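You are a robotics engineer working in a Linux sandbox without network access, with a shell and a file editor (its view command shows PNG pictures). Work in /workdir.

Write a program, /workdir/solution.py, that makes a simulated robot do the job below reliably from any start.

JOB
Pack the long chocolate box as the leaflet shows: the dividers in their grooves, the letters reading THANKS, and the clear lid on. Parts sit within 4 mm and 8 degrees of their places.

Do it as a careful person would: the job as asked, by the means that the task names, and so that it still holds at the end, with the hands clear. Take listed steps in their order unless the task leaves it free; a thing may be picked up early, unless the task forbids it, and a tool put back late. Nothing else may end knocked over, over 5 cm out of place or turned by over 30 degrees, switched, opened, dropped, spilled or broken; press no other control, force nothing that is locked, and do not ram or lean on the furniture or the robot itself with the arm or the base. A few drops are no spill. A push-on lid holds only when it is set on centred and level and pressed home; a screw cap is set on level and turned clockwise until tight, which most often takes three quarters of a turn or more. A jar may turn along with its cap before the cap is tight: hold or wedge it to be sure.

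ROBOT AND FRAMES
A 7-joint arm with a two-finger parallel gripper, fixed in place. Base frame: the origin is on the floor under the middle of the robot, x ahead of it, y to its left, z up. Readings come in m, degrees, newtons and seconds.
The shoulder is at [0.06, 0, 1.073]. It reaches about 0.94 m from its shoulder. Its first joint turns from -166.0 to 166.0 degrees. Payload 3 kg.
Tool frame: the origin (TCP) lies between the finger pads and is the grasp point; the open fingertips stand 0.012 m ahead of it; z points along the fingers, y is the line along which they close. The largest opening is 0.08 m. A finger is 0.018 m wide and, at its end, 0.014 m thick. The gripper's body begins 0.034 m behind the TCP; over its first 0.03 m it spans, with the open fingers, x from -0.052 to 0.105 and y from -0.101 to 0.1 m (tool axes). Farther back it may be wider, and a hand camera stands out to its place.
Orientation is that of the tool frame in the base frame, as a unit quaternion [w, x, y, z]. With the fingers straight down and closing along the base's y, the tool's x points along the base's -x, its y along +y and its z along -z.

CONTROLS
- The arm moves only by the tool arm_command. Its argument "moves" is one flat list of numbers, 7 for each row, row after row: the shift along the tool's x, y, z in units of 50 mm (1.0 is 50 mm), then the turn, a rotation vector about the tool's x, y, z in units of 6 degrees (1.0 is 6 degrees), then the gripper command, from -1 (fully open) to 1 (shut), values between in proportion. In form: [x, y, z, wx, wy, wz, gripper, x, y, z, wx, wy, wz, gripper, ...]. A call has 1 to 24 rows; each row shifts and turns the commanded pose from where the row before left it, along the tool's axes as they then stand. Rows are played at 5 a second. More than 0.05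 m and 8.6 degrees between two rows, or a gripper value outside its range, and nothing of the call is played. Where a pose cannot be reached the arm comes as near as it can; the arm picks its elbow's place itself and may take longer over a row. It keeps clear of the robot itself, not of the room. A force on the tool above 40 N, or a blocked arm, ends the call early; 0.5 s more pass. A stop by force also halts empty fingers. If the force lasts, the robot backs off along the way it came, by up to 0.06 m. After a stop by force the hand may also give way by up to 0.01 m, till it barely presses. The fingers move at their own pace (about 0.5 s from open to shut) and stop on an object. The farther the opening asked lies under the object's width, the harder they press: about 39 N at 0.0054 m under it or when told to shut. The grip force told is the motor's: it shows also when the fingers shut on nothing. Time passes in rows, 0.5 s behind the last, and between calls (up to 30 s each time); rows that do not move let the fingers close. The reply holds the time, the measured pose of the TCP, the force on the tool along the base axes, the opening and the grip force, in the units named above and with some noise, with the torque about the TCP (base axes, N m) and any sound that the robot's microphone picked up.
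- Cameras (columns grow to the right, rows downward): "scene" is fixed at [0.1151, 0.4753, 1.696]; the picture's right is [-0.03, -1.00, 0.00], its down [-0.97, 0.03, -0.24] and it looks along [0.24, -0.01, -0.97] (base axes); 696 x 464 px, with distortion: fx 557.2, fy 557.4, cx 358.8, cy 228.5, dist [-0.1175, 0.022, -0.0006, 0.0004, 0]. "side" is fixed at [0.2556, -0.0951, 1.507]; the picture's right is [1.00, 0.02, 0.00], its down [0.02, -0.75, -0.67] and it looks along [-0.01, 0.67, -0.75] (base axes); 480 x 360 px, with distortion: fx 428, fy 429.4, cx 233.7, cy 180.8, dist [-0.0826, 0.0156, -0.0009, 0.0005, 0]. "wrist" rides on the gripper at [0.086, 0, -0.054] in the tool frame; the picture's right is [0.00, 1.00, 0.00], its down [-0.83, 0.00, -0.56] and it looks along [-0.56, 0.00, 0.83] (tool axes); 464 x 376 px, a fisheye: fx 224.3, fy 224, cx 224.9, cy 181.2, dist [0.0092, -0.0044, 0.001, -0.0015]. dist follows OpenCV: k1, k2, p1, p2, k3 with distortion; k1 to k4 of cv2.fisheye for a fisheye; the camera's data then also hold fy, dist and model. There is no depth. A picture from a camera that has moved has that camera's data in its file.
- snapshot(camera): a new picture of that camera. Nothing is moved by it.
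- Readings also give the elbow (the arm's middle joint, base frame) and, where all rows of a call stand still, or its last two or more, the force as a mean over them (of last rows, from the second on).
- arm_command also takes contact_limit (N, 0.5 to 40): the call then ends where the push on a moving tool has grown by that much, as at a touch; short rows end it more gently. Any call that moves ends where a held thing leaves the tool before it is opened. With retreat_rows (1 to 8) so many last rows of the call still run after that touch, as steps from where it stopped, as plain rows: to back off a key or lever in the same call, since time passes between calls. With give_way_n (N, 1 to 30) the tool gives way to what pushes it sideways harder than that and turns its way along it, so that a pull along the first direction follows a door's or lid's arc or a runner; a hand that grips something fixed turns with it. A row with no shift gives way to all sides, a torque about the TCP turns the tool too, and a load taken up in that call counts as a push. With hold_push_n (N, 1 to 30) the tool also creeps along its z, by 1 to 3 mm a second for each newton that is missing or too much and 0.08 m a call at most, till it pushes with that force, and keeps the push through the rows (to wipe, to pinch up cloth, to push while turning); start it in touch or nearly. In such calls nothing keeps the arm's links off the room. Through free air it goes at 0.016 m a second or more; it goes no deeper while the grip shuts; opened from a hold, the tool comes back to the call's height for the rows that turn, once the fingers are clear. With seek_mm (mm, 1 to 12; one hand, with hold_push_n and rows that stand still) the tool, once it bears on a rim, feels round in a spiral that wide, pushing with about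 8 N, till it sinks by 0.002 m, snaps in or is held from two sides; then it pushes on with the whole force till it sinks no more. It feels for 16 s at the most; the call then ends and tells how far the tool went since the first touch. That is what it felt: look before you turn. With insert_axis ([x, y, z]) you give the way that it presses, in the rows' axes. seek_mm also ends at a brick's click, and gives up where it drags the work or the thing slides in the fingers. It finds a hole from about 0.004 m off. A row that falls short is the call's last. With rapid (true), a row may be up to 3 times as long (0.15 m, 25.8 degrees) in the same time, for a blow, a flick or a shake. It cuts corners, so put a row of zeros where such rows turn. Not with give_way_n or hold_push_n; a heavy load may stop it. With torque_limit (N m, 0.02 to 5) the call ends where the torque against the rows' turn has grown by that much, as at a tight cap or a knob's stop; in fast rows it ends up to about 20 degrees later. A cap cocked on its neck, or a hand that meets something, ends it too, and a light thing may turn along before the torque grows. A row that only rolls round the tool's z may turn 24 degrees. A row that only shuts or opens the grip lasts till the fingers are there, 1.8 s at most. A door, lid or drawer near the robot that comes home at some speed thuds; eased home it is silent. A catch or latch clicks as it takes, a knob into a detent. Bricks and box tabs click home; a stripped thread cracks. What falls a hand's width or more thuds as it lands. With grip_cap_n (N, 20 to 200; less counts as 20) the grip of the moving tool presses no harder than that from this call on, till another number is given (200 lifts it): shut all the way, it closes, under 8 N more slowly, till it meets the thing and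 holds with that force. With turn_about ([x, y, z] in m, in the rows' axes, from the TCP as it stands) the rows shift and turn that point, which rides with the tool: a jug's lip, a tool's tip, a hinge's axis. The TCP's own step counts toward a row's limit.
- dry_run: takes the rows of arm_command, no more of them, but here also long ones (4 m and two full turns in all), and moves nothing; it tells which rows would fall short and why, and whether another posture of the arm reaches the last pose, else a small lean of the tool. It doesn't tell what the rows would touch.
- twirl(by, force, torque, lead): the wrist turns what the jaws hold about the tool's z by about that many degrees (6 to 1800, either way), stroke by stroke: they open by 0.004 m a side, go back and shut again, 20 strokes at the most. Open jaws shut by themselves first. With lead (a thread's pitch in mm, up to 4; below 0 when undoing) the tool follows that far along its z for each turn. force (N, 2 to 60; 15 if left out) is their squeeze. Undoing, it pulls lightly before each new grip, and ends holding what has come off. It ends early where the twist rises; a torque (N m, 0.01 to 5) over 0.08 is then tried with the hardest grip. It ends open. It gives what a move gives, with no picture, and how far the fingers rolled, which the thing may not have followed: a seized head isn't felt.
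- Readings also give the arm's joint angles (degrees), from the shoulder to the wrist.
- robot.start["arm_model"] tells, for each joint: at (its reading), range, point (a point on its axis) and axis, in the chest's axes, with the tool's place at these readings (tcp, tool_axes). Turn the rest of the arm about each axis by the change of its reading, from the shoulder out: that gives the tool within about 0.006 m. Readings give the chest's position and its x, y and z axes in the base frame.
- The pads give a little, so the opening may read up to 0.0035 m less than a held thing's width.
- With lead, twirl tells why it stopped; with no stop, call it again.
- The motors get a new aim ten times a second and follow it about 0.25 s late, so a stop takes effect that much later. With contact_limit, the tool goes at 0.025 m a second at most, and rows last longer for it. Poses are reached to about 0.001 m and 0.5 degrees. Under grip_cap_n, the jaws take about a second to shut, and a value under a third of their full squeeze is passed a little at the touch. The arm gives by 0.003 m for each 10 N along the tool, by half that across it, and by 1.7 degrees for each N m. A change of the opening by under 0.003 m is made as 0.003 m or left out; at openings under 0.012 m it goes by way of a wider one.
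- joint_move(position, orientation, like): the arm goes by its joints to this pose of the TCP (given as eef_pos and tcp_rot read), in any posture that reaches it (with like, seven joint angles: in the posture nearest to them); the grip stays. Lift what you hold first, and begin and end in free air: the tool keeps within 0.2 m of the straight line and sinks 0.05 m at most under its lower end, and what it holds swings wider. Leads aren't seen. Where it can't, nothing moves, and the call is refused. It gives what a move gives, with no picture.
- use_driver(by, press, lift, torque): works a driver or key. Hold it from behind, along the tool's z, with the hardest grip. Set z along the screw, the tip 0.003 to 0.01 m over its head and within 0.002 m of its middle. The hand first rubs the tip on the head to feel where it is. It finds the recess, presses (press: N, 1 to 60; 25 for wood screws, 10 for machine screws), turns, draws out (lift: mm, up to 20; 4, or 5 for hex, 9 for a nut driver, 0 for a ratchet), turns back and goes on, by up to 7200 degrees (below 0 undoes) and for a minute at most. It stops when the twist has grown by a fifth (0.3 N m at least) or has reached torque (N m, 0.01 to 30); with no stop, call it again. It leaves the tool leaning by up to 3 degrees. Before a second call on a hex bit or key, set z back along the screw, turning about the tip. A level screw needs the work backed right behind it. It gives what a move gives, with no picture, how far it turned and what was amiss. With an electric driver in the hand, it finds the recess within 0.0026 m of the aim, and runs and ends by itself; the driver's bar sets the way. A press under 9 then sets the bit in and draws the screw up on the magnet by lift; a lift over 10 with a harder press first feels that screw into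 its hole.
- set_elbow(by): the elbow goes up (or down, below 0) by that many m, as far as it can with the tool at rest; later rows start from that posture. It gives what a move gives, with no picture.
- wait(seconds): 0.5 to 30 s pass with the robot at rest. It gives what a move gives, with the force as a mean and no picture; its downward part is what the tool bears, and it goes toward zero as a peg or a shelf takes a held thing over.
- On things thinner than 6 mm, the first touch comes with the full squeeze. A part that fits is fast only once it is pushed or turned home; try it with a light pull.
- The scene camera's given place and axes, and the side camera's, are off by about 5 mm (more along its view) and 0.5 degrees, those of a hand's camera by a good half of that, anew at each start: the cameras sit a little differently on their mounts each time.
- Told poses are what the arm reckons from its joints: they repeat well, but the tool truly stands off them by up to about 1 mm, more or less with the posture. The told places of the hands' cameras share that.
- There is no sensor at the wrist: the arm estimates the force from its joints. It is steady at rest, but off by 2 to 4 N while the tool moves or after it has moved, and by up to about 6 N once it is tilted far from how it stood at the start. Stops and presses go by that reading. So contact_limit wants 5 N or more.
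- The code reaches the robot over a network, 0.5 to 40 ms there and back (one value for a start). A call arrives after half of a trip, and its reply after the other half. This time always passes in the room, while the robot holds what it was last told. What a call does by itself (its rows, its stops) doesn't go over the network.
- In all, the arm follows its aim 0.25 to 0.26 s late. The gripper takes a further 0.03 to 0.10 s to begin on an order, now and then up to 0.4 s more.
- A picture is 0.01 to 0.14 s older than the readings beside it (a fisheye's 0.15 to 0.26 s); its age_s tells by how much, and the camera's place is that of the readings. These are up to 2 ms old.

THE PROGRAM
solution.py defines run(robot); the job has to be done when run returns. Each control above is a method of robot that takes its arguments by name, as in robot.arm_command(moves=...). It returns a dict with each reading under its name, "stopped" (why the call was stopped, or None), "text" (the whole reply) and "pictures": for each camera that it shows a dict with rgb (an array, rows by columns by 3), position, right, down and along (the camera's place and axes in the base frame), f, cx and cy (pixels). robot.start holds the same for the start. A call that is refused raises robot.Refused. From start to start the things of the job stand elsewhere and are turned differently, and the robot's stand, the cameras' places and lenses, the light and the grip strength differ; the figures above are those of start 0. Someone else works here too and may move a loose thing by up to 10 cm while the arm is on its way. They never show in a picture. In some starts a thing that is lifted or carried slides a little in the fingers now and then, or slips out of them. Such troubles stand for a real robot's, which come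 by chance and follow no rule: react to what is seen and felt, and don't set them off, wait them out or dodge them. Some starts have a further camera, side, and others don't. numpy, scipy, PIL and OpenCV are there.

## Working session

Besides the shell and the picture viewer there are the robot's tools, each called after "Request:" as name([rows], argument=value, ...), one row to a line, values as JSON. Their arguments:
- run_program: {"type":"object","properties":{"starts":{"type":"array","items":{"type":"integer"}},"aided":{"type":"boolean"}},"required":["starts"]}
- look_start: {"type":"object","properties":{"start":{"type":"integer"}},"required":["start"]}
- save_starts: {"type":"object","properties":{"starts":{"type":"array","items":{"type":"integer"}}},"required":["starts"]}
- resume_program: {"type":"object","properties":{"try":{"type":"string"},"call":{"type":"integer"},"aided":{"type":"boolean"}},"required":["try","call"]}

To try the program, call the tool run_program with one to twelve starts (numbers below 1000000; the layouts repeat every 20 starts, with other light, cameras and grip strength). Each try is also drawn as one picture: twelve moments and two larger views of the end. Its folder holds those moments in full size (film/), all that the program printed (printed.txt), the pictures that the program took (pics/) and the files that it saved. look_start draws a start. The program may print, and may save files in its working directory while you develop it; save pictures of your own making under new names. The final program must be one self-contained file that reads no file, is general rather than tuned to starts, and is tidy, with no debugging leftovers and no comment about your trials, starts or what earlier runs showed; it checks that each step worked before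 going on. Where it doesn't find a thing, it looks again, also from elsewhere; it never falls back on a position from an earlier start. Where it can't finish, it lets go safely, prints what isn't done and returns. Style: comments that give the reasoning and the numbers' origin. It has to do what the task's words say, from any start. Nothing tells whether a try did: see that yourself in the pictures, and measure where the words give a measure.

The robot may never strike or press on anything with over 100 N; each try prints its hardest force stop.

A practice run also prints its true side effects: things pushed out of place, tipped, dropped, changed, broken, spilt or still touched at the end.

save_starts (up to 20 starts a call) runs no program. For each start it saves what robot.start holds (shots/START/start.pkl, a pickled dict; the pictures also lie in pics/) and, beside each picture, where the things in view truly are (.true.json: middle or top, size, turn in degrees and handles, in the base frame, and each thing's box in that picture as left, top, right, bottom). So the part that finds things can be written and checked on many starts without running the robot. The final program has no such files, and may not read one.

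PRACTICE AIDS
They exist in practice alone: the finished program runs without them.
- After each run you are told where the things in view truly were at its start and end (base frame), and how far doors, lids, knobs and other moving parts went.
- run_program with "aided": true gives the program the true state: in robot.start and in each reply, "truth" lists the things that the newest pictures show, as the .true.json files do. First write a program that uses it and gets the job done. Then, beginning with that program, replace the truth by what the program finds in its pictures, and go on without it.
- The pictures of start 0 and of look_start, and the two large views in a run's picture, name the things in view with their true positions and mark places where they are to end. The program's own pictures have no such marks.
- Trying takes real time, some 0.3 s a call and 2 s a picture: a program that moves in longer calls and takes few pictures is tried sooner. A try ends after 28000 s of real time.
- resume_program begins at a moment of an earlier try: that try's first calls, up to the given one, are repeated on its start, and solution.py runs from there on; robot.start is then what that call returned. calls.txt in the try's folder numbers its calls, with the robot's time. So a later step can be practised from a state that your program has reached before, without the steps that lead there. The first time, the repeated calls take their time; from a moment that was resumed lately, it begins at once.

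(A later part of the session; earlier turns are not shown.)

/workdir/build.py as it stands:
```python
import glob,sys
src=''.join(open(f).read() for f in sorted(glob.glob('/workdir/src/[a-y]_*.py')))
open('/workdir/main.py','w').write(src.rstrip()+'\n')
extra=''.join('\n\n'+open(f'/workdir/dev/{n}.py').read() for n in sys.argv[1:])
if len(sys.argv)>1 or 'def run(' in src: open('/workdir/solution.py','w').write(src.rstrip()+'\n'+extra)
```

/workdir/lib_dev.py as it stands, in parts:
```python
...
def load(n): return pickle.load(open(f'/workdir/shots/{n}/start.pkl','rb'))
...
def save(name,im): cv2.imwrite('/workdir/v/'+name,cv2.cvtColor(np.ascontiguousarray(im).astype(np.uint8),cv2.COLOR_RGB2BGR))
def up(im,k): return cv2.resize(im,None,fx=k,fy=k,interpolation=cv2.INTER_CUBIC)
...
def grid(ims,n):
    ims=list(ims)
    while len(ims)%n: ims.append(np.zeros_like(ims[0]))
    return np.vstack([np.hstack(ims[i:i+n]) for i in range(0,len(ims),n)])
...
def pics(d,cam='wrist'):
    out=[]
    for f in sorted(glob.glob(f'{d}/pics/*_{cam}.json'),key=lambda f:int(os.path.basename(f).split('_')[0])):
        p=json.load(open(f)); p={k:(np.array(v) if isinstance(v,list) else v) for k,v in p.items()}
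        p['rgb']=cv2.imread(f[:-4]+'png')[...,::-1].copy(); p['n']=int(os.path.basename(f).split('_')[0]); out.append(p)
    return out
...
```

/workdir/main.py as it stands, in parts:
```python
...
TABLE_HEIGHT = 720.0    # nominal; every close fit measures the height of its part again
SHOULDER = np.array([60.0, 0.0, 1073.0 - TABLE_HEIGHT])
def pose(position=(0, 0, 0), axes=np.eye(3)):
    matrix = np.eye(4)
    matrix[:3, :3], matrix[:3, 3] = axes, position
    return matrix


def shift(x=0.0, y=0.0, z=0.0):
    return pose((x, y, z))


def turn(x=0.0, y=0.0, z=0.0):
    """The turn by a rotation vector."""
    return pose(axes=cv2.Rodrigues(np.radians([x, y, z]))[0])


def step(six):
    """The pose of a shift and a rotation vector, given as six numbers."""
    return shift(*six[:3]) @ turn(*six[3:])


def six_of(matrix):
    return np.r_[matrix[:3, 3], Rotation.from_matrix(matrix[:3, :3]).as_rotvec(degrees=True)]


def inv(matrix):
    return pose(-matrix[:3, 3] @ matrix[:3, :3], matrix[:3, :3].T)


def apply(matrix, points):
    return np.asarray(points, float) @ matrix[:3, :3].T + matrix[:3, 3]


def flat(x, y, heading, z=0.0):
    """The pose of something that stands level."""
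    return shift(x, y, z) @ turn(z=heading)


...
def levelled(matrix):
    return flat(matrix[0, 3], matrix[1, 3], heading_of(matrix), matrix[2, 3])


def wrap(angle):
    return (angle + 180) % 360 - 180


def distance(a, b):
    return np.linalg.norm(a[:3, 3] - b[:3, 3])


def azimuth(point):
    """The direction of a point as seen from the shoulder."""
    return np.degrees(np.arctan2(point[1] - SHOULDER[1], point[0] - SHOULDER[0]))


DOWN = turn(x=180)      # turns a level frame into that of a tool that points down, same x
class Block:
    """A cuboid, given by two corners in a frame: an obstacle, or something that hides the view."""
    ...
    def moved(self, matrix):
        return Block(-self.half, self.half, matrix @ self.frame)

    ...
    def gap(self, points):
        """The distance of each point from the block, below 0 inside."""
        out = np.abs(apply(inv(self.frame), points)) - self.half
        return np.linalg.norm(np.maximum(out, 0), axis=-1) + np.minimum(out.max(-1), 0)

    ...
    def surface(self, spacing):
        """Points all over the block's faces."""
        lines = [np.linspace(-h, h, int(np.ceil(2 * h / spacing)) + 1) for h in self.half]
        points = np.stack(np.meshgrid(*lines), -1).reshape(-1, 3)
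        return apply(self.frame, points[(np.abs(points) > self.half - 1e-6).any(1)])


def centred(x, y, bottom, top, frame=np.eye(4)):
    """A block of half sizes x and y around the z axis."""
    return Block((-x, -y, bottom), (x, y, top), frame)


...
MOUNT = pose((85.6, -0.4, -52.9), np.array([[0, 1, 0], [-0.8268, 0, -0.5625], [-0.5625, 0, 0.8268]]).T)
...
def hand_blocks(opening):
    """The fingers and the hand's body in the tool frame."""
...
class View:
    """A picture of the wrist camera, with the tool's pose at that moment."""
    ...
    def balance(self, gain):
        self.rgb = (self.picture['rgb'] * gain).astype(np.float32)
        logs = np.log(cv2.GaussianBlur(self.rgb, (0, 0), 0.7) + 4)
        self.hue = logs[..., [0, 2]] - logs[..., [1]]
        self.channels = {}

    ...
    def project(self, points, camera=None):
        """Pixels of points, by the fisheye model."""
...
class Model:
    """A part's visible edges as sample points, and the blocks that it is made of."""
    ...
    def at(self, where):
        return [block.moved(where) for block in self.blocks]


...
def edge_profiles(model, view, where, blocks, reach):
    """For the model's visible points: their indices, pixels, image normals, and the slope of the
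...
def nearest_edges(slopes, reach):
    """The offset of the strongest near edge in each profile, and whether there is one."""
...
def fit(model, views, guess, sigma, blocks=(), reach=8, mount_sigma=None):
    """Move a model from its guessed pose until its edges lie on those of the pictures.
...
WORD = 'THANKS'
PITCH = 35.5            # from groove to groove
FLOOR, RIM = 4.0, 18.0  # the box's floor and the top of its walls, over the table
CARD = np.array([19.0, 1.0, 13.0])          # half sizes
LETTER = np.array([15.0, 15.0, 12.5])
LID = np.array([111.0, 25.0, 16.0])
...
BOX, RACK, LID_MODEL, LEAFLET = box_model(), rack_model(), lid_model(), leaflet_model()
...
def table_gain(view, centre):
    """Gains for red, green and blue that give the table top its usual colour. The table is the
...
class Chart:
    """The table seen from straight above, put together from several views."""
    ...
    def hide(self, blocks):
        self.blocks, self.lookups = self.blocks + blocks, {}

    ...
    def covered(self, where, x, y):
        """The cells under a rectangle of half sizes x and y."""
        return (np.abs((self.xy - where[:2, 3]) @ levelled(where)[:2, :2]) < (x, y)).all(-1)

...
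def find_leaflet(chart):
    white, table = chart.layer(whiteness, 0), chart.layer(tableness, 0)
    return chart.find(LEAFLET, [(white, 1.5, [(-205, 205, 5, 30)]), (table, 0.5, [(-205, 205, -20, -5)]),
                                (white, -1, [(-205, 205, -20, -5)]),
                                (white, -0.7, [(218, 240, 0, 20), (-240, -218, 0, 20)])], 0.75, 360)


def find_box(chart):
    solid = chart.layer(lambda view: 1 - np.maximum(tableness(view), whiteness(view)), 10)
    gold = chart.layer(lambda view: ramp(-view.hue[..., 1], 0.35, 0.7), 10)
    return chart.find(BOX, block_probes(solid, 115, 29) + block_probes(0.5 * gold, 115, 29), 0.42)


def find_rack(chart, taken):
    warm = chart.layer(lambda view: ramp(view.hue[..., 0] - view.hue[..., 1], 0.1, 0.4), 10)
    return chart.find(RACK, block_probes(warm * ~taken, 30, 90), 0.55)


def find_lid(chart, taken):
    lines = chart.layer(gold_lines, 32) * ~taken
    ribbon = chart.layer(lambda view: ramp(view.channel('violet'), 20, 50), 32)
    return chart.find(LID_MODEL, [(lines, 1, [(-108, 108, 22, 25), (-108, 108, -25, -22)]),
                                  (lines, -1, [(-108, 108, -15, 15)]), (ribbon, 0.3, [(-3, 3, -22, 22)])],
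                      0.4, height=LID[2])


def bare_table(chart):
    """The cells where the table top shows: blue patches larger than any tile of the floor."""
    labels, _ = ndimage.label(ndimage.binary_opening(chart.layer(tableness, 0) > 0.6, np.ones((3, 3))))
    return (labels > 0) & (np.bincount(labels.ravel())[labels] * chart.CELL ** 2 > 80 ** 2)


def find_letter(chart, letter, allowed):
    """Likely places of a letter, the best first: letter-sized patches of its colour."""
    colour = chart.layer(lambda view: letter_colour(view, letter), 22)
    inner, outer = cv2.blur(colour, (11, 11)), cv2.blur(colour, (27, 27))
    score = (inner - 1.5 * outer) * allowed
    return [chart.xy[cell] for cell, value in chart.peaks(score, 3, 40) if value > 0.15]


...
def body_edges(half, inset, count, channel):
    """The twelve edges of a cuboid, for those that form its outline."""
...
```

```bash
cd /workdir; cat > src/f_arm.py <<'E'

# ------------------------------------------------------------------------------------------ arm

class Trouble(Exception):
    """A step did not go as planned; the message says how."""


def raised(tool, height):
    return shift(z=height) @ tool


def polar(tool):
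    """A tool pose as (radius, azimuth, height, spin, pitch, roll). The spin is the heading of the
    tool's x less the azimuth. The last joint can't go round: it leaves out spins of 25 to 80."""
    heading, pitch, roll = Rotation.from_matrix((tool @ DOWN)[:3, :3]).as_euler('ZYX', degrees=True)
    towards = azimuth(tool[:3, 3])
    return np.array([np.linalg.norm((tool[:3, 3] - SHOULDER)[:2]), towards, tool[2, 3],
                     (heading - towards - 52) % 360 + 52, -pitch, roll])


def from_polar(radius, towards, height, spin, pitch, roll):
    return (flat(*SHOULDER[:2], towards) @ flat(radius, 0, spin, height) @ DOWN @ turn(y=pitch) @ turn(x=roll))


def wrist_of(tool):
    """The wrist's centre: 207 mm behind the TCP and 88 mm off the tool's axis, on the robot's side."""
    behind = apply(tool, (0, 0, -207))
    inward = SHOULDER - behind
    inward -= tool[:3, 2] * (inward @ tool[:3, 2])
    return behind + 88 * inward / np.linalg.norm(inward)


def in_reach(tool):
    """A quick test; the stretched arm puts the wrist 712 mm from the shoulder."""
    radius, _, _, spin, _, _ = polar(tool)
    return radius > 170 and 85 < spin < 380 and np.linalg.norm(wrist_of(tool) - SHOULDER) < 707


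# What stands out behind the fingers: the body, the camera on its bracket, and the flange.
HAND = np.vstack([Block((-34, -101, -110), (34, 101, -34)).surface(12),
                  Block((-52, -45, -90), (105, 45, -34)).surface(12),
                  Block((-50, -50, -260), (50, 50, -110)).surface(35)])
# The wrist and the end of the forearm, around the wrist's centre: x points away from the robot.
FOREARM = Block((-200, -130, -60), (60, 130, 60)).surface(30)


class Surroundings:
    """What the hand has to keep clear of."""

    def __init__(self, low, tall):
        self.low, self.tall = low, tall

    def clear(self, tool, opening, held=None):
        """Whether the hand, with a held block, is free here. The leaflet is given more room than
        the small things, since it is only known from afar."""
        fingers = [block.surface(6) for block in hand_blocks(opening)[1:]] if opening not in FINGERS else None
        if fingers:
            FINGERS[opening] = np.vstack(fingers)
        hand = apply(tool, np.vstack([HAND, FINGERS[opening]]))
        points = hand if held is None else np.vstack([hand, held.moved(tool).surface(10)])
        near_table = points[points[:, 2] < 50]
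        wrist = wrist_of(tool)
        forearm = apply(flat(*wrist[:2], azimuth(wrist), wrist[2]), FOREARM)
        return (hand[:, 2].min() > 1 and hand[:len(HAND), 2].min() > 6
                and all(block.gap(near_table).min(initial=99) > 2 for block in self.low)
                and all(block.gap(np.vstack([points, forearm])).min() > 8 for block in self.tall))


FINGERS = {}            # points on the fingers, by opening
GRIP_FORCE = 20         # N, the gentlest grip there is: the parts are card, chocolate and thin plastic
CARRY_HEIGHT = 72       # of the TCP; what it holds then passes 12 mm over the tallest loose part


class Arm:
    """Moves the tool to poses. Every move is reckoned from the measured pose, since friction in the
    joints leaves the tool up to 0.8 mm off the commanded one."""

    def __init__(self, robot):
        self.robot, self.opening = robot, 80
        self.read(robot.start)

    def read(self, reply):
        w, x, y, z = reply['tcp_rot']
        self.tool = pose(np.multiply(reply['eef_pos'], 1000) - (0, 0, TABLE_HEIGHT),
                         Rotation.from_quat([x, y, z, w]).as_matrix())
        self.width, self.force = 1000 * reply['grip_width'], np.array(reply['force'])

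    def row(self, change):
        six = six_of(change)
        return [*six[:3] / 50, *six[3:] / 6, 1 - self.opening / 40]

    def play(self, rows, **limits):
        """Play rows; returns why the arm stopped short, or None."""
        for first in range(0, len(rows), 24):
            reply = self.robot.arm_command(moves=[float(x) for row in rows[first:first + 24] for x in row],
                                           grip_cap_n=GRIP_FORCE, **limits)
            self.read(reply)
            if reply['stopped']:
                return reply['stopped']
        return None

    def move(self, *goals, stride=45, touch=None):
        """Go straight from goal to goal, by `stride` mm a row. With `touch` (N) the move ends at a
        contact, and then returns False."""
        rows, here = [], self.tool
        for goal in goals:
            start, six = here, six_of(inv(here) @ goal)
            count = int(max(np.linalg.norm(six[:3]) / stride, np.linalg.norm(six[3:]) / min(8, stride))) + 1
            for i in range(count):
                there = start @ step(six * (i + 1) / count)
                rows.append(self.row(inv(here) @ there))
                here = there
        stopped = self.play(rows + [self.row(np.eye(4))], **({'contact_limit': touch} if touch else {}))
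        if stopped and not (touch and 'contact' in stopped):
            raise Trouble(f'the arm stopped: {stopped}')
        if not stopped and distance(self.tool, here) > 8:
            raise Trouble('the arm fell short')
        return not stopped

    def set_opening(self, opening):
        self.opening = opening
        self.play([self.row(np.eye(4))] * 2)

    def accepts(self, goals):
        """Whether the arm itself finds the whole way in reach."""
        rows = [self.row(inv(a) @ b) for a, b in zip([self.tool, *goals], goals)]
        try:
            return not self.robot.dry_run(moves=[float(x) for row in rows for x in row]).get('would fall short')
        except self.robot.Refused:
            return False

    def routes(self, goal, around, held=None):
        """Free ways to a pose, the lowest first. They swing round the shoulder, so that the last
        joint never has to pass its stop, and draw in towards the robot where the leaflet is near."""
        start, end = polar(self.tool), polar(goal)
        end[1] = start[1] + wrap(end[1] - start[1])
        for height, inward in ((CARRY_HEIGHT, 0), (CARRY_HEIGHT, 50), (100, 0), (100, 100), (140, 50),
                               (140, 150), (220, 100), (330, 0)):
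            corners = [start, start.copy(), start.copy(), end.copy(), end.copy(), end]
            for corner in corners[1:-1]:
                corner[2] = max(corner[2], height)
            for corner in corners[2:-2]:
                corner[0] = max(corner[0] - inward, 300 if inward else 0)
            way = []
            for a, b in zip(corners, corners[1:]):
                units = np.abs(b - a) * (1 / 60, a[0] / 57.3 / 60, 1 / 120, 1 / 21, 1 / 15, 1 / 15)
                count = int(np.ceil(np.linalg.norm(units) - 0.02))
                way += [from_polar(*(a + (b - a) * (i + 1) / count)) for i in range(count)]
            if all(around.clear(tool, self.opening, held) for tool in way):
                yield way or [goal]

    def travel(self, goal, around, held=None):
        for way in self.routes(goal, around, held):
            if self.accepts(way[::-1][::len(way) // 24 + 1][::-1]):
                self.move(*way)
                return
        raise Trouble('there is no free way')

E
cat > src/g_job.py <<'E'

# ------------------------------------------------------------------------------------------ job

CARD_MODEL = Model(body_edges(CARD, 0, (12, 3, 10), 'yellow'), [])
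STEADY = (1.5, 1.5, 0.8, 0.3, 0.3, 0.6)     # how far a standing part seems to move from view to view


def groove(box, index):
    """Where a divider belongs: its length lies across the box."""
    return box @ flat((index - 2) * PITCH, 0, 90, FLOOR + CARD[2])


def slot(rack, index):
    return rack @ shift(0, (index - 2) * 36, 10 + CARD[2])


def cell(box, letter):
    return box @ shift((WORD.index(letter) - 2.5) * PITCH, 0, FLOOR + LETTER[2])


def both_ways(where):
    return [where, where @ turn(z=180)]


def from_above(where, top, depth, pitch=0):
    """The tool's pose with the fingertips reaching `depth` below a part's top, closing along its y."""
    tips = 12 * np.cos(np.radians(pitch)) + 9 * abs(np.sin(np.radians(pitch)))
    return where @ shift(z=top - depth + tips) @ DOWN @ turn(y=pitch)


def hover(tool, height=CARRY_HEIGHT + 3):
    return raised(tool, max(height - tool[2, 3], 30))


class Packer:
    def __init__(self, robot):
        self.robot, self.arm, self.mount = robot, Arm(robot), MOUNT
        self.parts = {}             # name: pose; a loose letter's is only rough until it is measured
        self.grooves, self.cells, self.slots = set(), set(), set(range(5))      # those that are filled
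        scene = robot.start['pictures']['scene']
        eye = np.multiply(scene['position'], 1000) - (0, 0, TABLE_HEIGHT)
        self.centre = (eye - np.multiply(scene['along'], eye[2] / scene['along'][2]))[:2]

    # -- looking

    def look(self):
        picture = self.robot.snapshot(camera='wrist')['pictures']['wrist']
        view = View(picture, self.arm.width, self.mount, 1)
        view.balance(table_gain(view, view.tool[:2, 3]))
        return view

    def blocks(self, name):
        where = self.parts.get(name)
        if where is None:
            return []
        if name == 'leaflet':
            return LEAFLET.at(where)
        if name == 'box':
            return BOX.at(where) + [Block(-CARD, CARD, groove(where, i)) for i in self.grooves] + [
                Block(-LETTER, LETTER, cell(where, letter)) for letter in self.cells]
        if name == 'rack':
            return RACK.at(where) + [Block(-CARD, CARD, slot(where, i)) for i in self.slots]
        if name == 'lid':
            return [Block(-LID, LID, where)]
        return [centred(20, 20, 0, 35, flat(*where[:2, 3], 0))]

    def around(self, *but):
        return Surroundings([block for name in self.parts if name not in ('leaflet', *but)
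                             for block in self.blocks(name)], self.blocks('leaflet'))

    def feasible(self, tool, opening, *but):
        """Whether the hand can come down to this pose from above, touching only the named parts."""
        around = self.around(*but)
        return all(in_reach(at) and around.clear(at, opening) for at in (tool, hover(tool)))

    def survey(self):
        """Find everything from high up, where the hand passes over the leaflet."""
        arm = self.arm
        arm.set_opening(80)
        arm.move(raised(arm.tool, max(310 - arm.tool[2, 3], 0)))
        towards = azimuth(self.centre)
        radius = np.clip(np.linalg.norm(self.centre - SHOULDER[:2]) - 30, 380, 600)
        views = []
        for aside in (170, 0, -170):
            swing = np.degrees(aside / radius)
            arm.travel(from_polar(radius, towards + swing, 310, 180 - swing, 15, 0), Surroundings([], []))
            views.append(self.look())
        chart = Chart(views, self.centre)
        self.parts['leaflet'] = find_leaflet(chart)
        chart.hide(self.blocks('leaflet')[:1])
        self.parts['box'] = find_box(chart)
        taken = chart.covered(self.parts['box'], 125, 40)
        self.parts['rack'] = find_rack(chart, taken)
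        taken |= chart.covered(self.parts['rack'], 40, 100)
        self.parts['lid'] = find_lid(chart, taken)
        self.bare = bare_table(chart)
        allowed = (ndimage.distance_transform_edt(~self.bare) * chart.CELL < 80) & ~taken
        for letter in WORD:
            places = find_letter(chart, letter, allowed)
            self.parts[letter] = flat(*places[0], 0, 15) if places else None
        self.chart = chart

    def viewpoints(self, point, height, pitch, spins):
        """Free poses from which the camera has the point in the middle of its picture."""
        around = self.around()
        for spin in spins:
            tool = flat(*point[:2], azimuth(point) + spin) @ DOWN @ turn(y=pitch)
            tool = shift(z=point[2]) @ tool @ shift(*-MOUNT[:3, 3] - height * MOUNT[:3, 2])
            if in_reach(tool) and around.clear(tool, 80):
                yield tool

    def calibrate(self):
        """Find the camera's true place on the hand: seen with the hand turned and tipped in
        different ways, the box has to stay where it is."""
        views, box = list(self.chart.views), self.parts['box']
        for height, pitch, spins in ((230, 25, (180, 200, 160)), (190, 0, (110, 130, 150)),
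                                     (190, 0, (200, 180, 220)), (190, 25, (290, 260, 230))):
            for tool in self.viewpoints(box[:3, 3], height, pitch, spins):
                self.arm.travel(tool, self.around())
                views.append(self.look())
                break
        blocks = self.blocks('rack') + self.blocks('leaflet')
        for reach in (12, 5):
            box, share = fit(BOX, views, box, (3, 3, 1, 0.1, 0.1, 1), blocks, reach, [3, 3, 3, 0.5, 0.5, 0.5])
        print('cal', share, six_of(inv(MOUNT) @ views[0].mount).round(2), six_of(box).round(2))
        self.parts['box'], self.mount = box, views[0].mount

    def refit(self, name, model, view, hidden=()):
        """Measure a standing part again; it has to be about where it was."""
        others = [block for other in self.parts if other != 'lid' for block in self.blocks(other)]
        where, share = fit(model, [view], levelled(self.parts[name]), STEADY, [*others, *hidden])
        print(name, round(share, 2), six_of(inv(self.parts[name]) @ where).round(2))
        if share < 0.45:
            raise Trouble(f'the {name} is not where it was')
        self.parts[name] = where
        return where

    # -- dividers

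    def plan_divider(self, index):
        rack, box = self.parts['rack'], self.parts['box']
        for source in sorted(self.slots, key=lambda i: polar(slot(rack, i))[0]):
            for pitch in (0, 10, 20):
                plans = []
                for a in (0, 180):
                    for b in (0, 180):
                        pick = from_above(slot(rack, source) @ turn(z=a), CARD[2], 15, pitch)
                        put = from_above(groove(box, index) @ turn(z=b), CARD[2], 15, pitch)
                        if self.feasible(pick, 14, 'rack') and self.feasible(put, 14, 'box'):
                            plans.append((abs(polar(pick)[3] - polar(put)[3]) + abs(polar(put)[3] - 230), source, a, b, pitch))
                if plans:
                    return min(plans)[1:]
        raise Trouble('no divider is in reach')

E
cat > dev/exp1.py <<'E'
def run(robot):
    P=Packer(robot); arm=P.arm
    P.survey(); P.calibrate()
    for index,(mode,ex,ey) in enumerate([('s',0,0),('s',1.2,0),('t',1.2,0),('t',-1.2,0),('s',0,1.6)]):
        source,a,b,pitch=P.plan_divider(index)
        g=lambda: from_above(slot(P.parts['rack'],source)@turn(z=a),CARD[2],15,pitch)
        arm.opening=14
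        arm.travel(hover(g()),P.around()); P.refit('rack',RACK,P.look())
        arm.move(raised(g(),20)); r=arm.move(g(),touch=10,stride=5)
        arm.set_opening(0); P.slots.remove(source); hand=inv(g())@slot(P.parts['rack'],source)@turn(z=a)
        print('grip',r,arm.width,six_of(inv(g())@arm.tool).round(1))
        arm.move(hover(g()),stride=15); P.look()
        place=lambda: groove(P.parts['box'],index)@turn(z=b)@shift(ex,ey)
        arm.travel(hover(place()@inv(hand)),P.around(),Block(-CARD,CARD,hand)); P.refit('box',BOX,P.look())
        G=place()
        if mode=='s':
            arm.move(raised(G,24)@inv(hand)); arm.move(raised(G,17)@inv(hand)); print(' e',six_of(inv(raised(G,17)@inv(hand))@arm.tool).round(2)); P.look()
            r=arm.move(raised(G,1)@inv(hand),stride=2,touch=8)
        else:
            c=lambda x,z,t: G@shift(-19+x,0,1+z)@turn(y=-t)@shift(19,0,13)@inv(hand)
            arm.move(c(1.5,10,9)); arm.move(c(1.5,3,9));  print(' e',six_of(inv(c(1.5,3,9))@arm.tool).round(2))
            r=arm.move(c(1.5,-3,9),c(-1.2,-3.5,9),stride=2); P.look(); print(' f',arm.force,six_of(inv(c(-1.2,-3.5,9))@arm.tool).round(2))
            r=arm.move(c(-1.2,-4,4),c(-1.2,-6,0),c(-1,-13,0),stride=2,touch=8)
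        print(mode,ex,ey,r,arm.force,six_of(inv(G@inv(hand))@arm.tool).round(1)); P.look()
        arm.set_opening(14); P.grooves.add(index); arm.move(hover(arm.tool),stride=15); P.refit('box',BOX,P.look())
E
python build.py exp1; python -c "import main"
```

```text
(no output)
```

Request:
run_program(starts=[4])

```text
start 4: the program crashed; ended at 42 s after 38 calls; force stops 0; side effects: ch divider1 is still touched; picture: runs/009_start4/film.png
truly, at the start (base frame, m): long chocolate box middle [0.419, 0.15, 0.729], turned -42.0 degrees; card divider middle [0.391, 0.324, 0.743], turned -92.0 degrees; card divider middle [0.427, 0.323, 0.743], turned -92.0 degrees; card divider middle [0.463, 0.322, 0.743], turned -92.0 degrees; card divider middle [0.499, 0.32, 0.743], turned -92.0 degrees; card divider middle [0.535, 0.319, 0.743], turned -92.0 degrees; pink letter chocolate middle [0.522, -0.034, 0.732], turned -86.0 degrees; yellow letter chocolate middle [0.396, -0.227, 0.737], turned 162.0 degrees; green letter chocolate middle [0.33, -0.177, 0.732], turned -90.0 degrees; blue letter chocolate middle [0.595, -0.068, 0.732], turned 64.0 degrees; orange letter chocolate middle [0.409, 0.013, 0.732], turned 148.0 degrees; purple letter chocolate middle [0.446, -0.111, 0.74], turned -152.0 degrees; clear chocolate box lid middle [0.589, 0.09, 0.736], turned -90.0 degrees; divider rack middle [0.463, 0.322, 0.729], turned -92.0 degrees
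truly, at the end (base frame, m): long chocolate box middle [0.42, 0.15, 0.729], turned -42.0 degrees; card divider middle [0.475, 0.105, 0.751], turned -131.0 degrees; card divider middle [0.427, 0.323, 0.743], turned -92.0 degrees; card divider middle [0.463, 0.322, 0.743], turned -92.0 degrees; card divider middle [0.499, 0.32, 0.743], turned -92.0 degrees; card divider middle [0.535, 0.319, 0.743], turned -92.0 degrees; pink letter chocolate middle [0.522, -0.034, 0.732], turned -86.0 degrees; yellow letter chocolate middle [0.396, -0.227, 0.737], turned 162.0 degrees; green letter chocolate middle [0.33, -0.177, 0.732], turned -90.0 degrees; blue letter chocolate middle [0.595, -0.068, 0.732], turned 64.0 degrees; orange letter chocolate middle [0.409, 0.013, 0.732], turned 148.0 degrees; purple letter chocolate middle [0.446, -0.111, 0.74], turned -152.0 degrees; clear chocolate box lid middle [0.589, 0.09, 0.736], turned -90.0 degrees; divider rack middle [0.463, 0.322, 0.729], turned -92.0 degrees; setting board middle [0.465, -0.145, 0.724], turned -90.0 degrees; chocolate leaflet middle [0.745, 0.056, 0.853], turned -92.0 degrees
truly, parts that move: top small-parts cabinet drawer slides from 0 (shut) to 315 (open) mm: 0 at the start, 0 to 0 on the way, 0 at the end
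cal 0.8247142079477409 [ 1.59  1.22 -0.06 -0.18  0.36  0.05] [ 4.1929e+02  1.4992e+02  5.0000e-01  6.0000e-02 -3.3000e-01  1.3833e+02]
rack 0.8 [ 2.86 -1.51  4.08  0.1  -0.72  0.16]
grip True 1.6 [-0.2 -0.2 -0.2 -0.3  0.  -0.1]
box 0.82 [-0.27  0.01  0.1   0.02 -0.05  0.22]
 e [ 0.02 -0.29 -0.82  0.27 -0.01 -0.02]
Traceback (most recent call last):
  File "solution.py", line 1046, in run
    r=arm.move(raised(G,1)@inv(hand),stride=2,touch=8)
  File "solution.py", line 830, in move
    raise Trouble(f'the arm stopped: {stopped}')
<run_path>.Trouble: the arm stopped: stopped in row 2: the force on the tool changed by as much as was asked; the commanded pose now lies on the row's line, as far along as the tool got
```

```bash
cd /workdir; wc -l src/*; cat > show.py <<'E'
import sys
from lib_dev import *
# show.py rundir idx,idx,.. [scale] [x0,y0,x1,y1] [cols]
P=pics('runs/'+sys.argv[1]); print([p['n'] for p in P])
k=float(sys.argv[3]) if len(sys.argv)>3 else 1
x0,y0,x1,y1=map(int,sys.argv[4].split(',')) if len(sys.argv)>4 else (0,0,464,376)
ims=[]
for i in eval(sys.argv[2]):
    im=up(P[i]['rgb'][y0:y1,x0:x1],k).copy(); cv2.putText(im,f"{i%len(P)}:{P[i]['n']}",(4,16),0,.55,(255,255,0),1); ims.append(im)
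save('a.png',grid(ims,int(sys.argv[5]) if len(sys.argv)>5 else min(len(ims),int(1600//ims[0].shape[1]))))
E
python show.py 009_start4 'range(-4,0)' 2.5 80,60,380,340 2; tail -8 runs/009_start4/calls.txt | cut -c1-400
```

```text
  126 src/a_geometry.py
  218 src/b_vision.py
   92 src/c_parts.py
  155 src/d_survey.py
  124 src/e_letters.py
  158 src/f_arm.py
  154 src/g_job.py
 1027 total
[0, 5, 9, 12, 16, 20, 23, 27, 30, 36, 40, 43]
31 36.3 s snapshot
32 36.4 s dry_run
33 39.1 s arm_command
34 39.1 s snapshot
35 40.1 s arm_command
36 41.1 s arm_command
37 41.1 s snapshot
38 42.1 s arm_command
```

View /workdir/v/a.png

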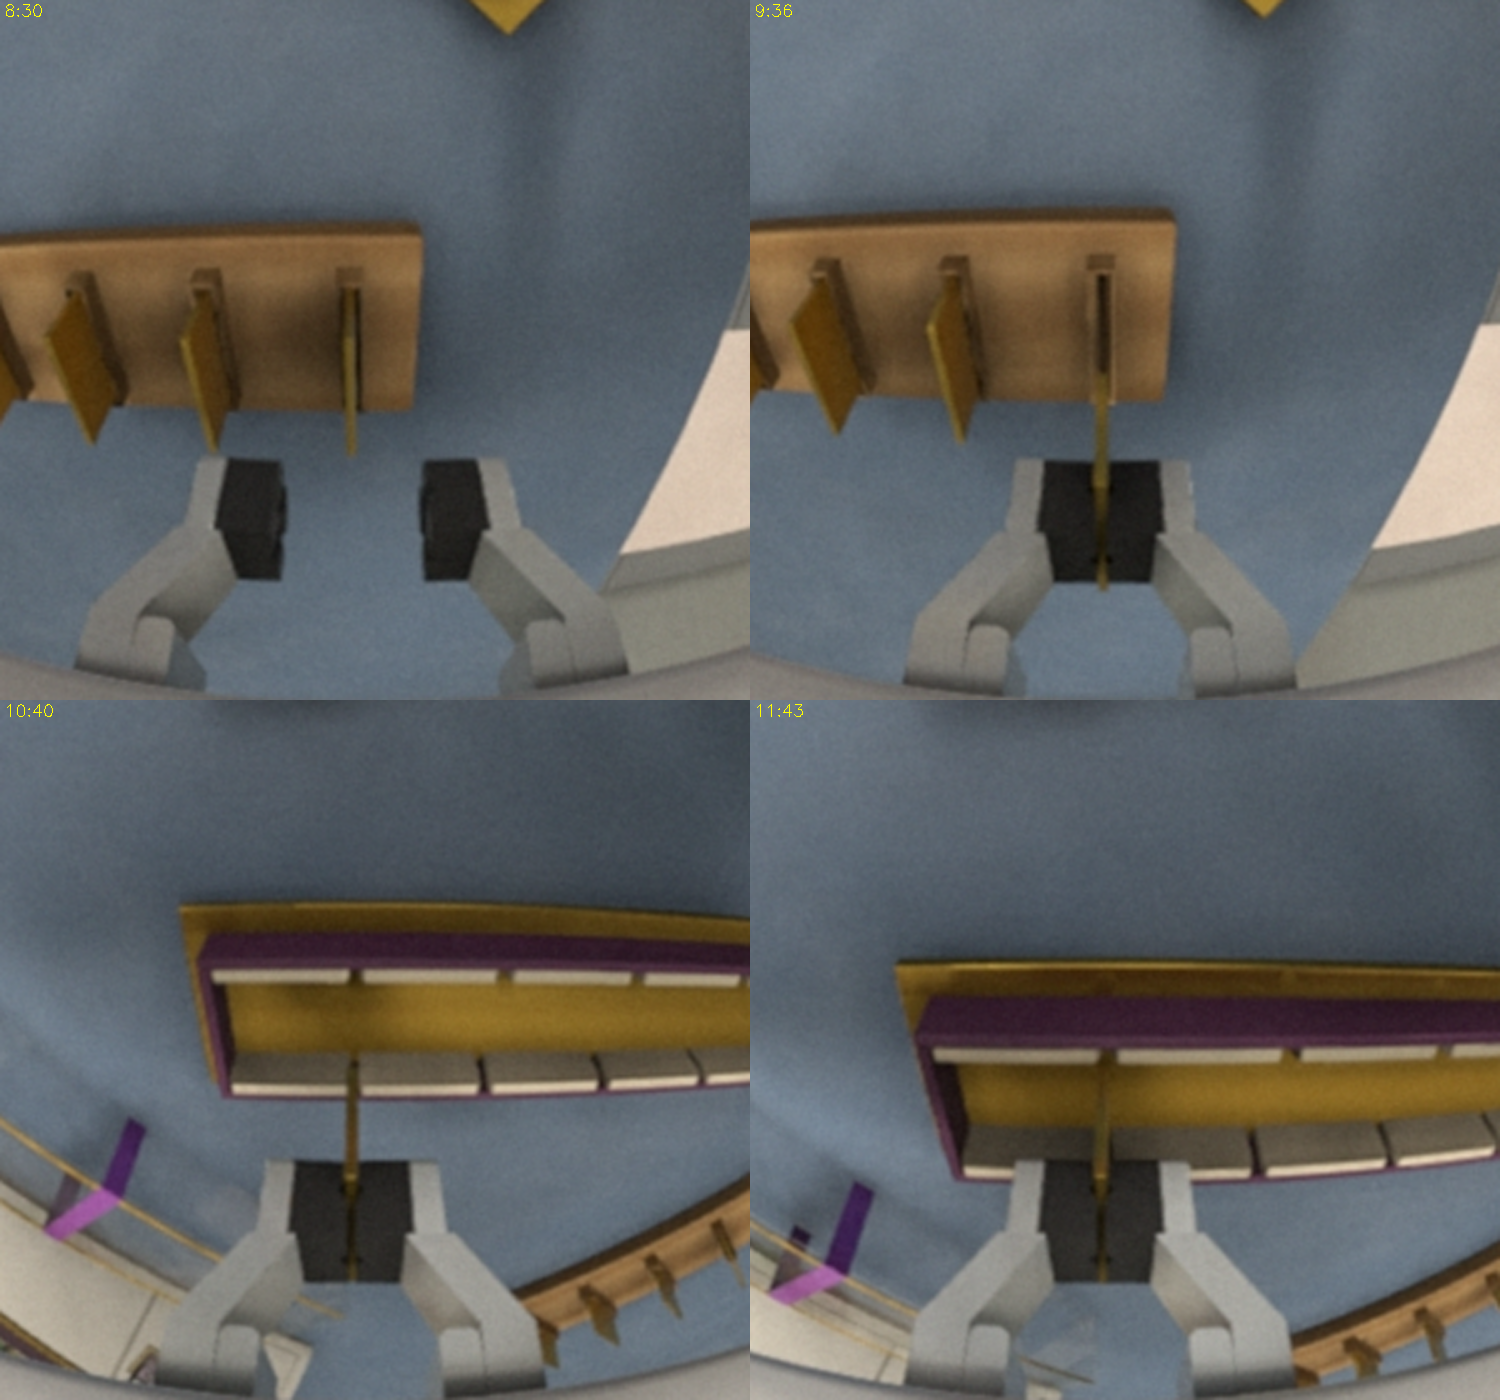

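```bash
cd /workdir; cat > dev/log.py <<'E'
import pickle as _pk, traceback as _tb, copy as _cp
_LOG=[]; _N=[0]; _CALL=[0]
_look=Packer.look
def _lk(self,*a,**k):
    v=_look(self,*a,**k); _N[0]+=1; v.number=_N[0]; v.opening=self.arm.width; v.gain=np.median(v.rgb[100:250,100:350].reshape(-1,3)/np.maximum(v.picture['rgb'][100:250,100:350].reshape(-1,3),1),0); return v
Packer.look=_lk
_fit=fit
def fit(model,views,guess,sigma,blocks=(),reach=8,mount_sigma=None):
    vs=[(v.number,v.opening,v.mount.copy(),v.gain) for v in views]
    r=_fit(model,views,guess,sigma,blocks,reach,mount_sigma)
    _LOG.append(dict(model=dict(model.__dict__,blocks=[(b.frame,b.half) for b in model.blocks]),views=vs,guess=guess,sigma=sigma,blocks=[(b.frame,b.half) for b in blocks],reach=reach,mount_sigma=mount_sigma,out=r,caller='/'.join(f.name for f in _tb.extract_stack()[-4:-1])))
    return r
_run=run
class _R:
    def __init__(s,r): s._r=r; s.start=r.start; s.Refused=r.Refused
    def __getattr__(s,n):
        def f(**k):
            r=getattr(s._r,n)(**k); _CALL[0]+=1
            with open('trace.txt','a') as o:
                o.write(f"{_CALL[0]} pic{_N[0]+(n=='snapshot')} {n} {'/'.join(f.name for f in _tb.extract_stack()[6:-1])} rows={len(k.get('moves',[]))//7} t={r.get('time_s')} p={r.get('eef_pos')} f={r.get('force')} w={r.get('grip_width')} {r.get('stopped') or ''} {r['text'][:200] if r.get('would fall short') else ''} {r.get('sound') or r.get('sounds') or ''}\n")
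            return r
        return f
def run(robot):
    np.set_printoptions(suppress=True,linewidth=200)
    open('trace.txt','w').close()
    try: _run(_R(robot))
    finally: _pk.dump(_LOG,open('fits.pkl','wb'))
E
cat > rp.py <<'E'
from lib_dev import *
import main as M
from main import *
np.set_printoptions(suppress=True,linewidth=200)
class Run:
    def __init__(s,d):
        s.d=glob.glob(f'/workdir/runs/{d}*')[0]; s.P=pics(s.d); f=glob.glob(s.d+'/**/fits.pkl',recursive=True); s.F=pickle.load(open(f[0],'rb')) if f else []
    def view(s,t):
        v=View(s.P[t[0]],t[1],t[2],t[3]); v.number=t[0]; return v
    def get(s,i):
        f=s.F[i]; B=lambda l:[Block(-h,h,fr) for fr,h in l]
        m=Model.__new__(Model); m.__dict__.update(f['model']); m.blocks=B(m.blocks)
        return m,[s.view(t) for t in f['views']],f['guess'],f['sigma'],B(f['blocks']),f['reach']
    def list(s,a=0,b=None):
        for i,f in list(enumerate(s.F))[a:b]: print(i,f['caller'],[t[0] for t in f['views']],len(f['model']['points']),round(f['out'][1],2),six_of(inv(f['guess'])@f['out'][0]).round(1),'z',f['out'][0][2,3].round(1))
def overlay(m,v,W,blocks=(),k=3,pad=25,size=None):
    im=up(v.rgb.clip(0,255).astype(np.uint8),k).copy()
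    i,px,n,sl=edge_profiles(m,v,W,blocks,2)
    if len(i):
        off,f=nearest_edges(sl,2)
        for p,o,ok in zip(px,off,f): cv2.circle(im,(int((p[0]+.5)*k*16-8),int((p[1]+.5)*k*16-8)),20,(0,255,0) if ok and abs(o)<.9 else (255,0,0),-1,cv2.LINE_AA,4)
    else: px=v.project(W[None,:3,3])
    if size:
        c=((px.min(0)+px.max(0))/2*k).astype(int); im=cv2.copyMakeBorder(im,size[1],size[1],size[0],size[0],0); im=im[c[1]+size[1]//2:c[1]+size[1]*3//2,c[0]+size[0]//2:c[0]+size[0]*3//2].copy()
    cv2.putText(im,str(getattr(v,'number','')),(4,16),0,.55,(255,255,0),1)
    return im
def shows(r,idx,k=2.5,size=(800,500),cols=2):
    ims=[]
    for i in idx:
        m,vs,g,s,b,_=r.get(i); ims.append(overlay(m,vs[-1],r.F[i]['out'][0],b,k,size=size))
    save('a.png',grid(ims,cols))
E
cat > t.py <<'E'
from rp import *
r=Run('009'); mount=MOUNT@step([1.59,1.22,-.06,-.18,.36,.05])
v=View(r.P[8],23,mount,1); v.balance(table_gain(v,v.tool[:2,3]))
W=flat(463,322,-92); cards=[Block(-CARD,CARD,slot(W,i)) for i in range(5)]
ims=[overlay(RACK,v,W,cards,3,size=(1000,500))]
for g in (W,W@shift(3,0,0),W@shift(-3,0,0),W@shift(0,0,-3)):
    W2,s=fit(RACK,[v],g,STEADY,cards); print(six_of(inv(W)@W2).round(2),s)
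ims.append(overlay(RACK,v,W2,cards,3,size=(1000,500)))
save('a.png',grid(ims,1))
E
python t.py
```

```text
[ 3.29 -0.24  2.67 -0.08  0.7  -0.07] 0.875
[ 3.47 -0.21  2.91 -0.08  0.62 -0.07] 0.875
[ 3.13 -0.27  2.43 -0.09  0.78 -0.07] 0.875
[ 1.5  -0.79 -1.88  0.19 -0.03 -0.19] 0.6956521739130435
```

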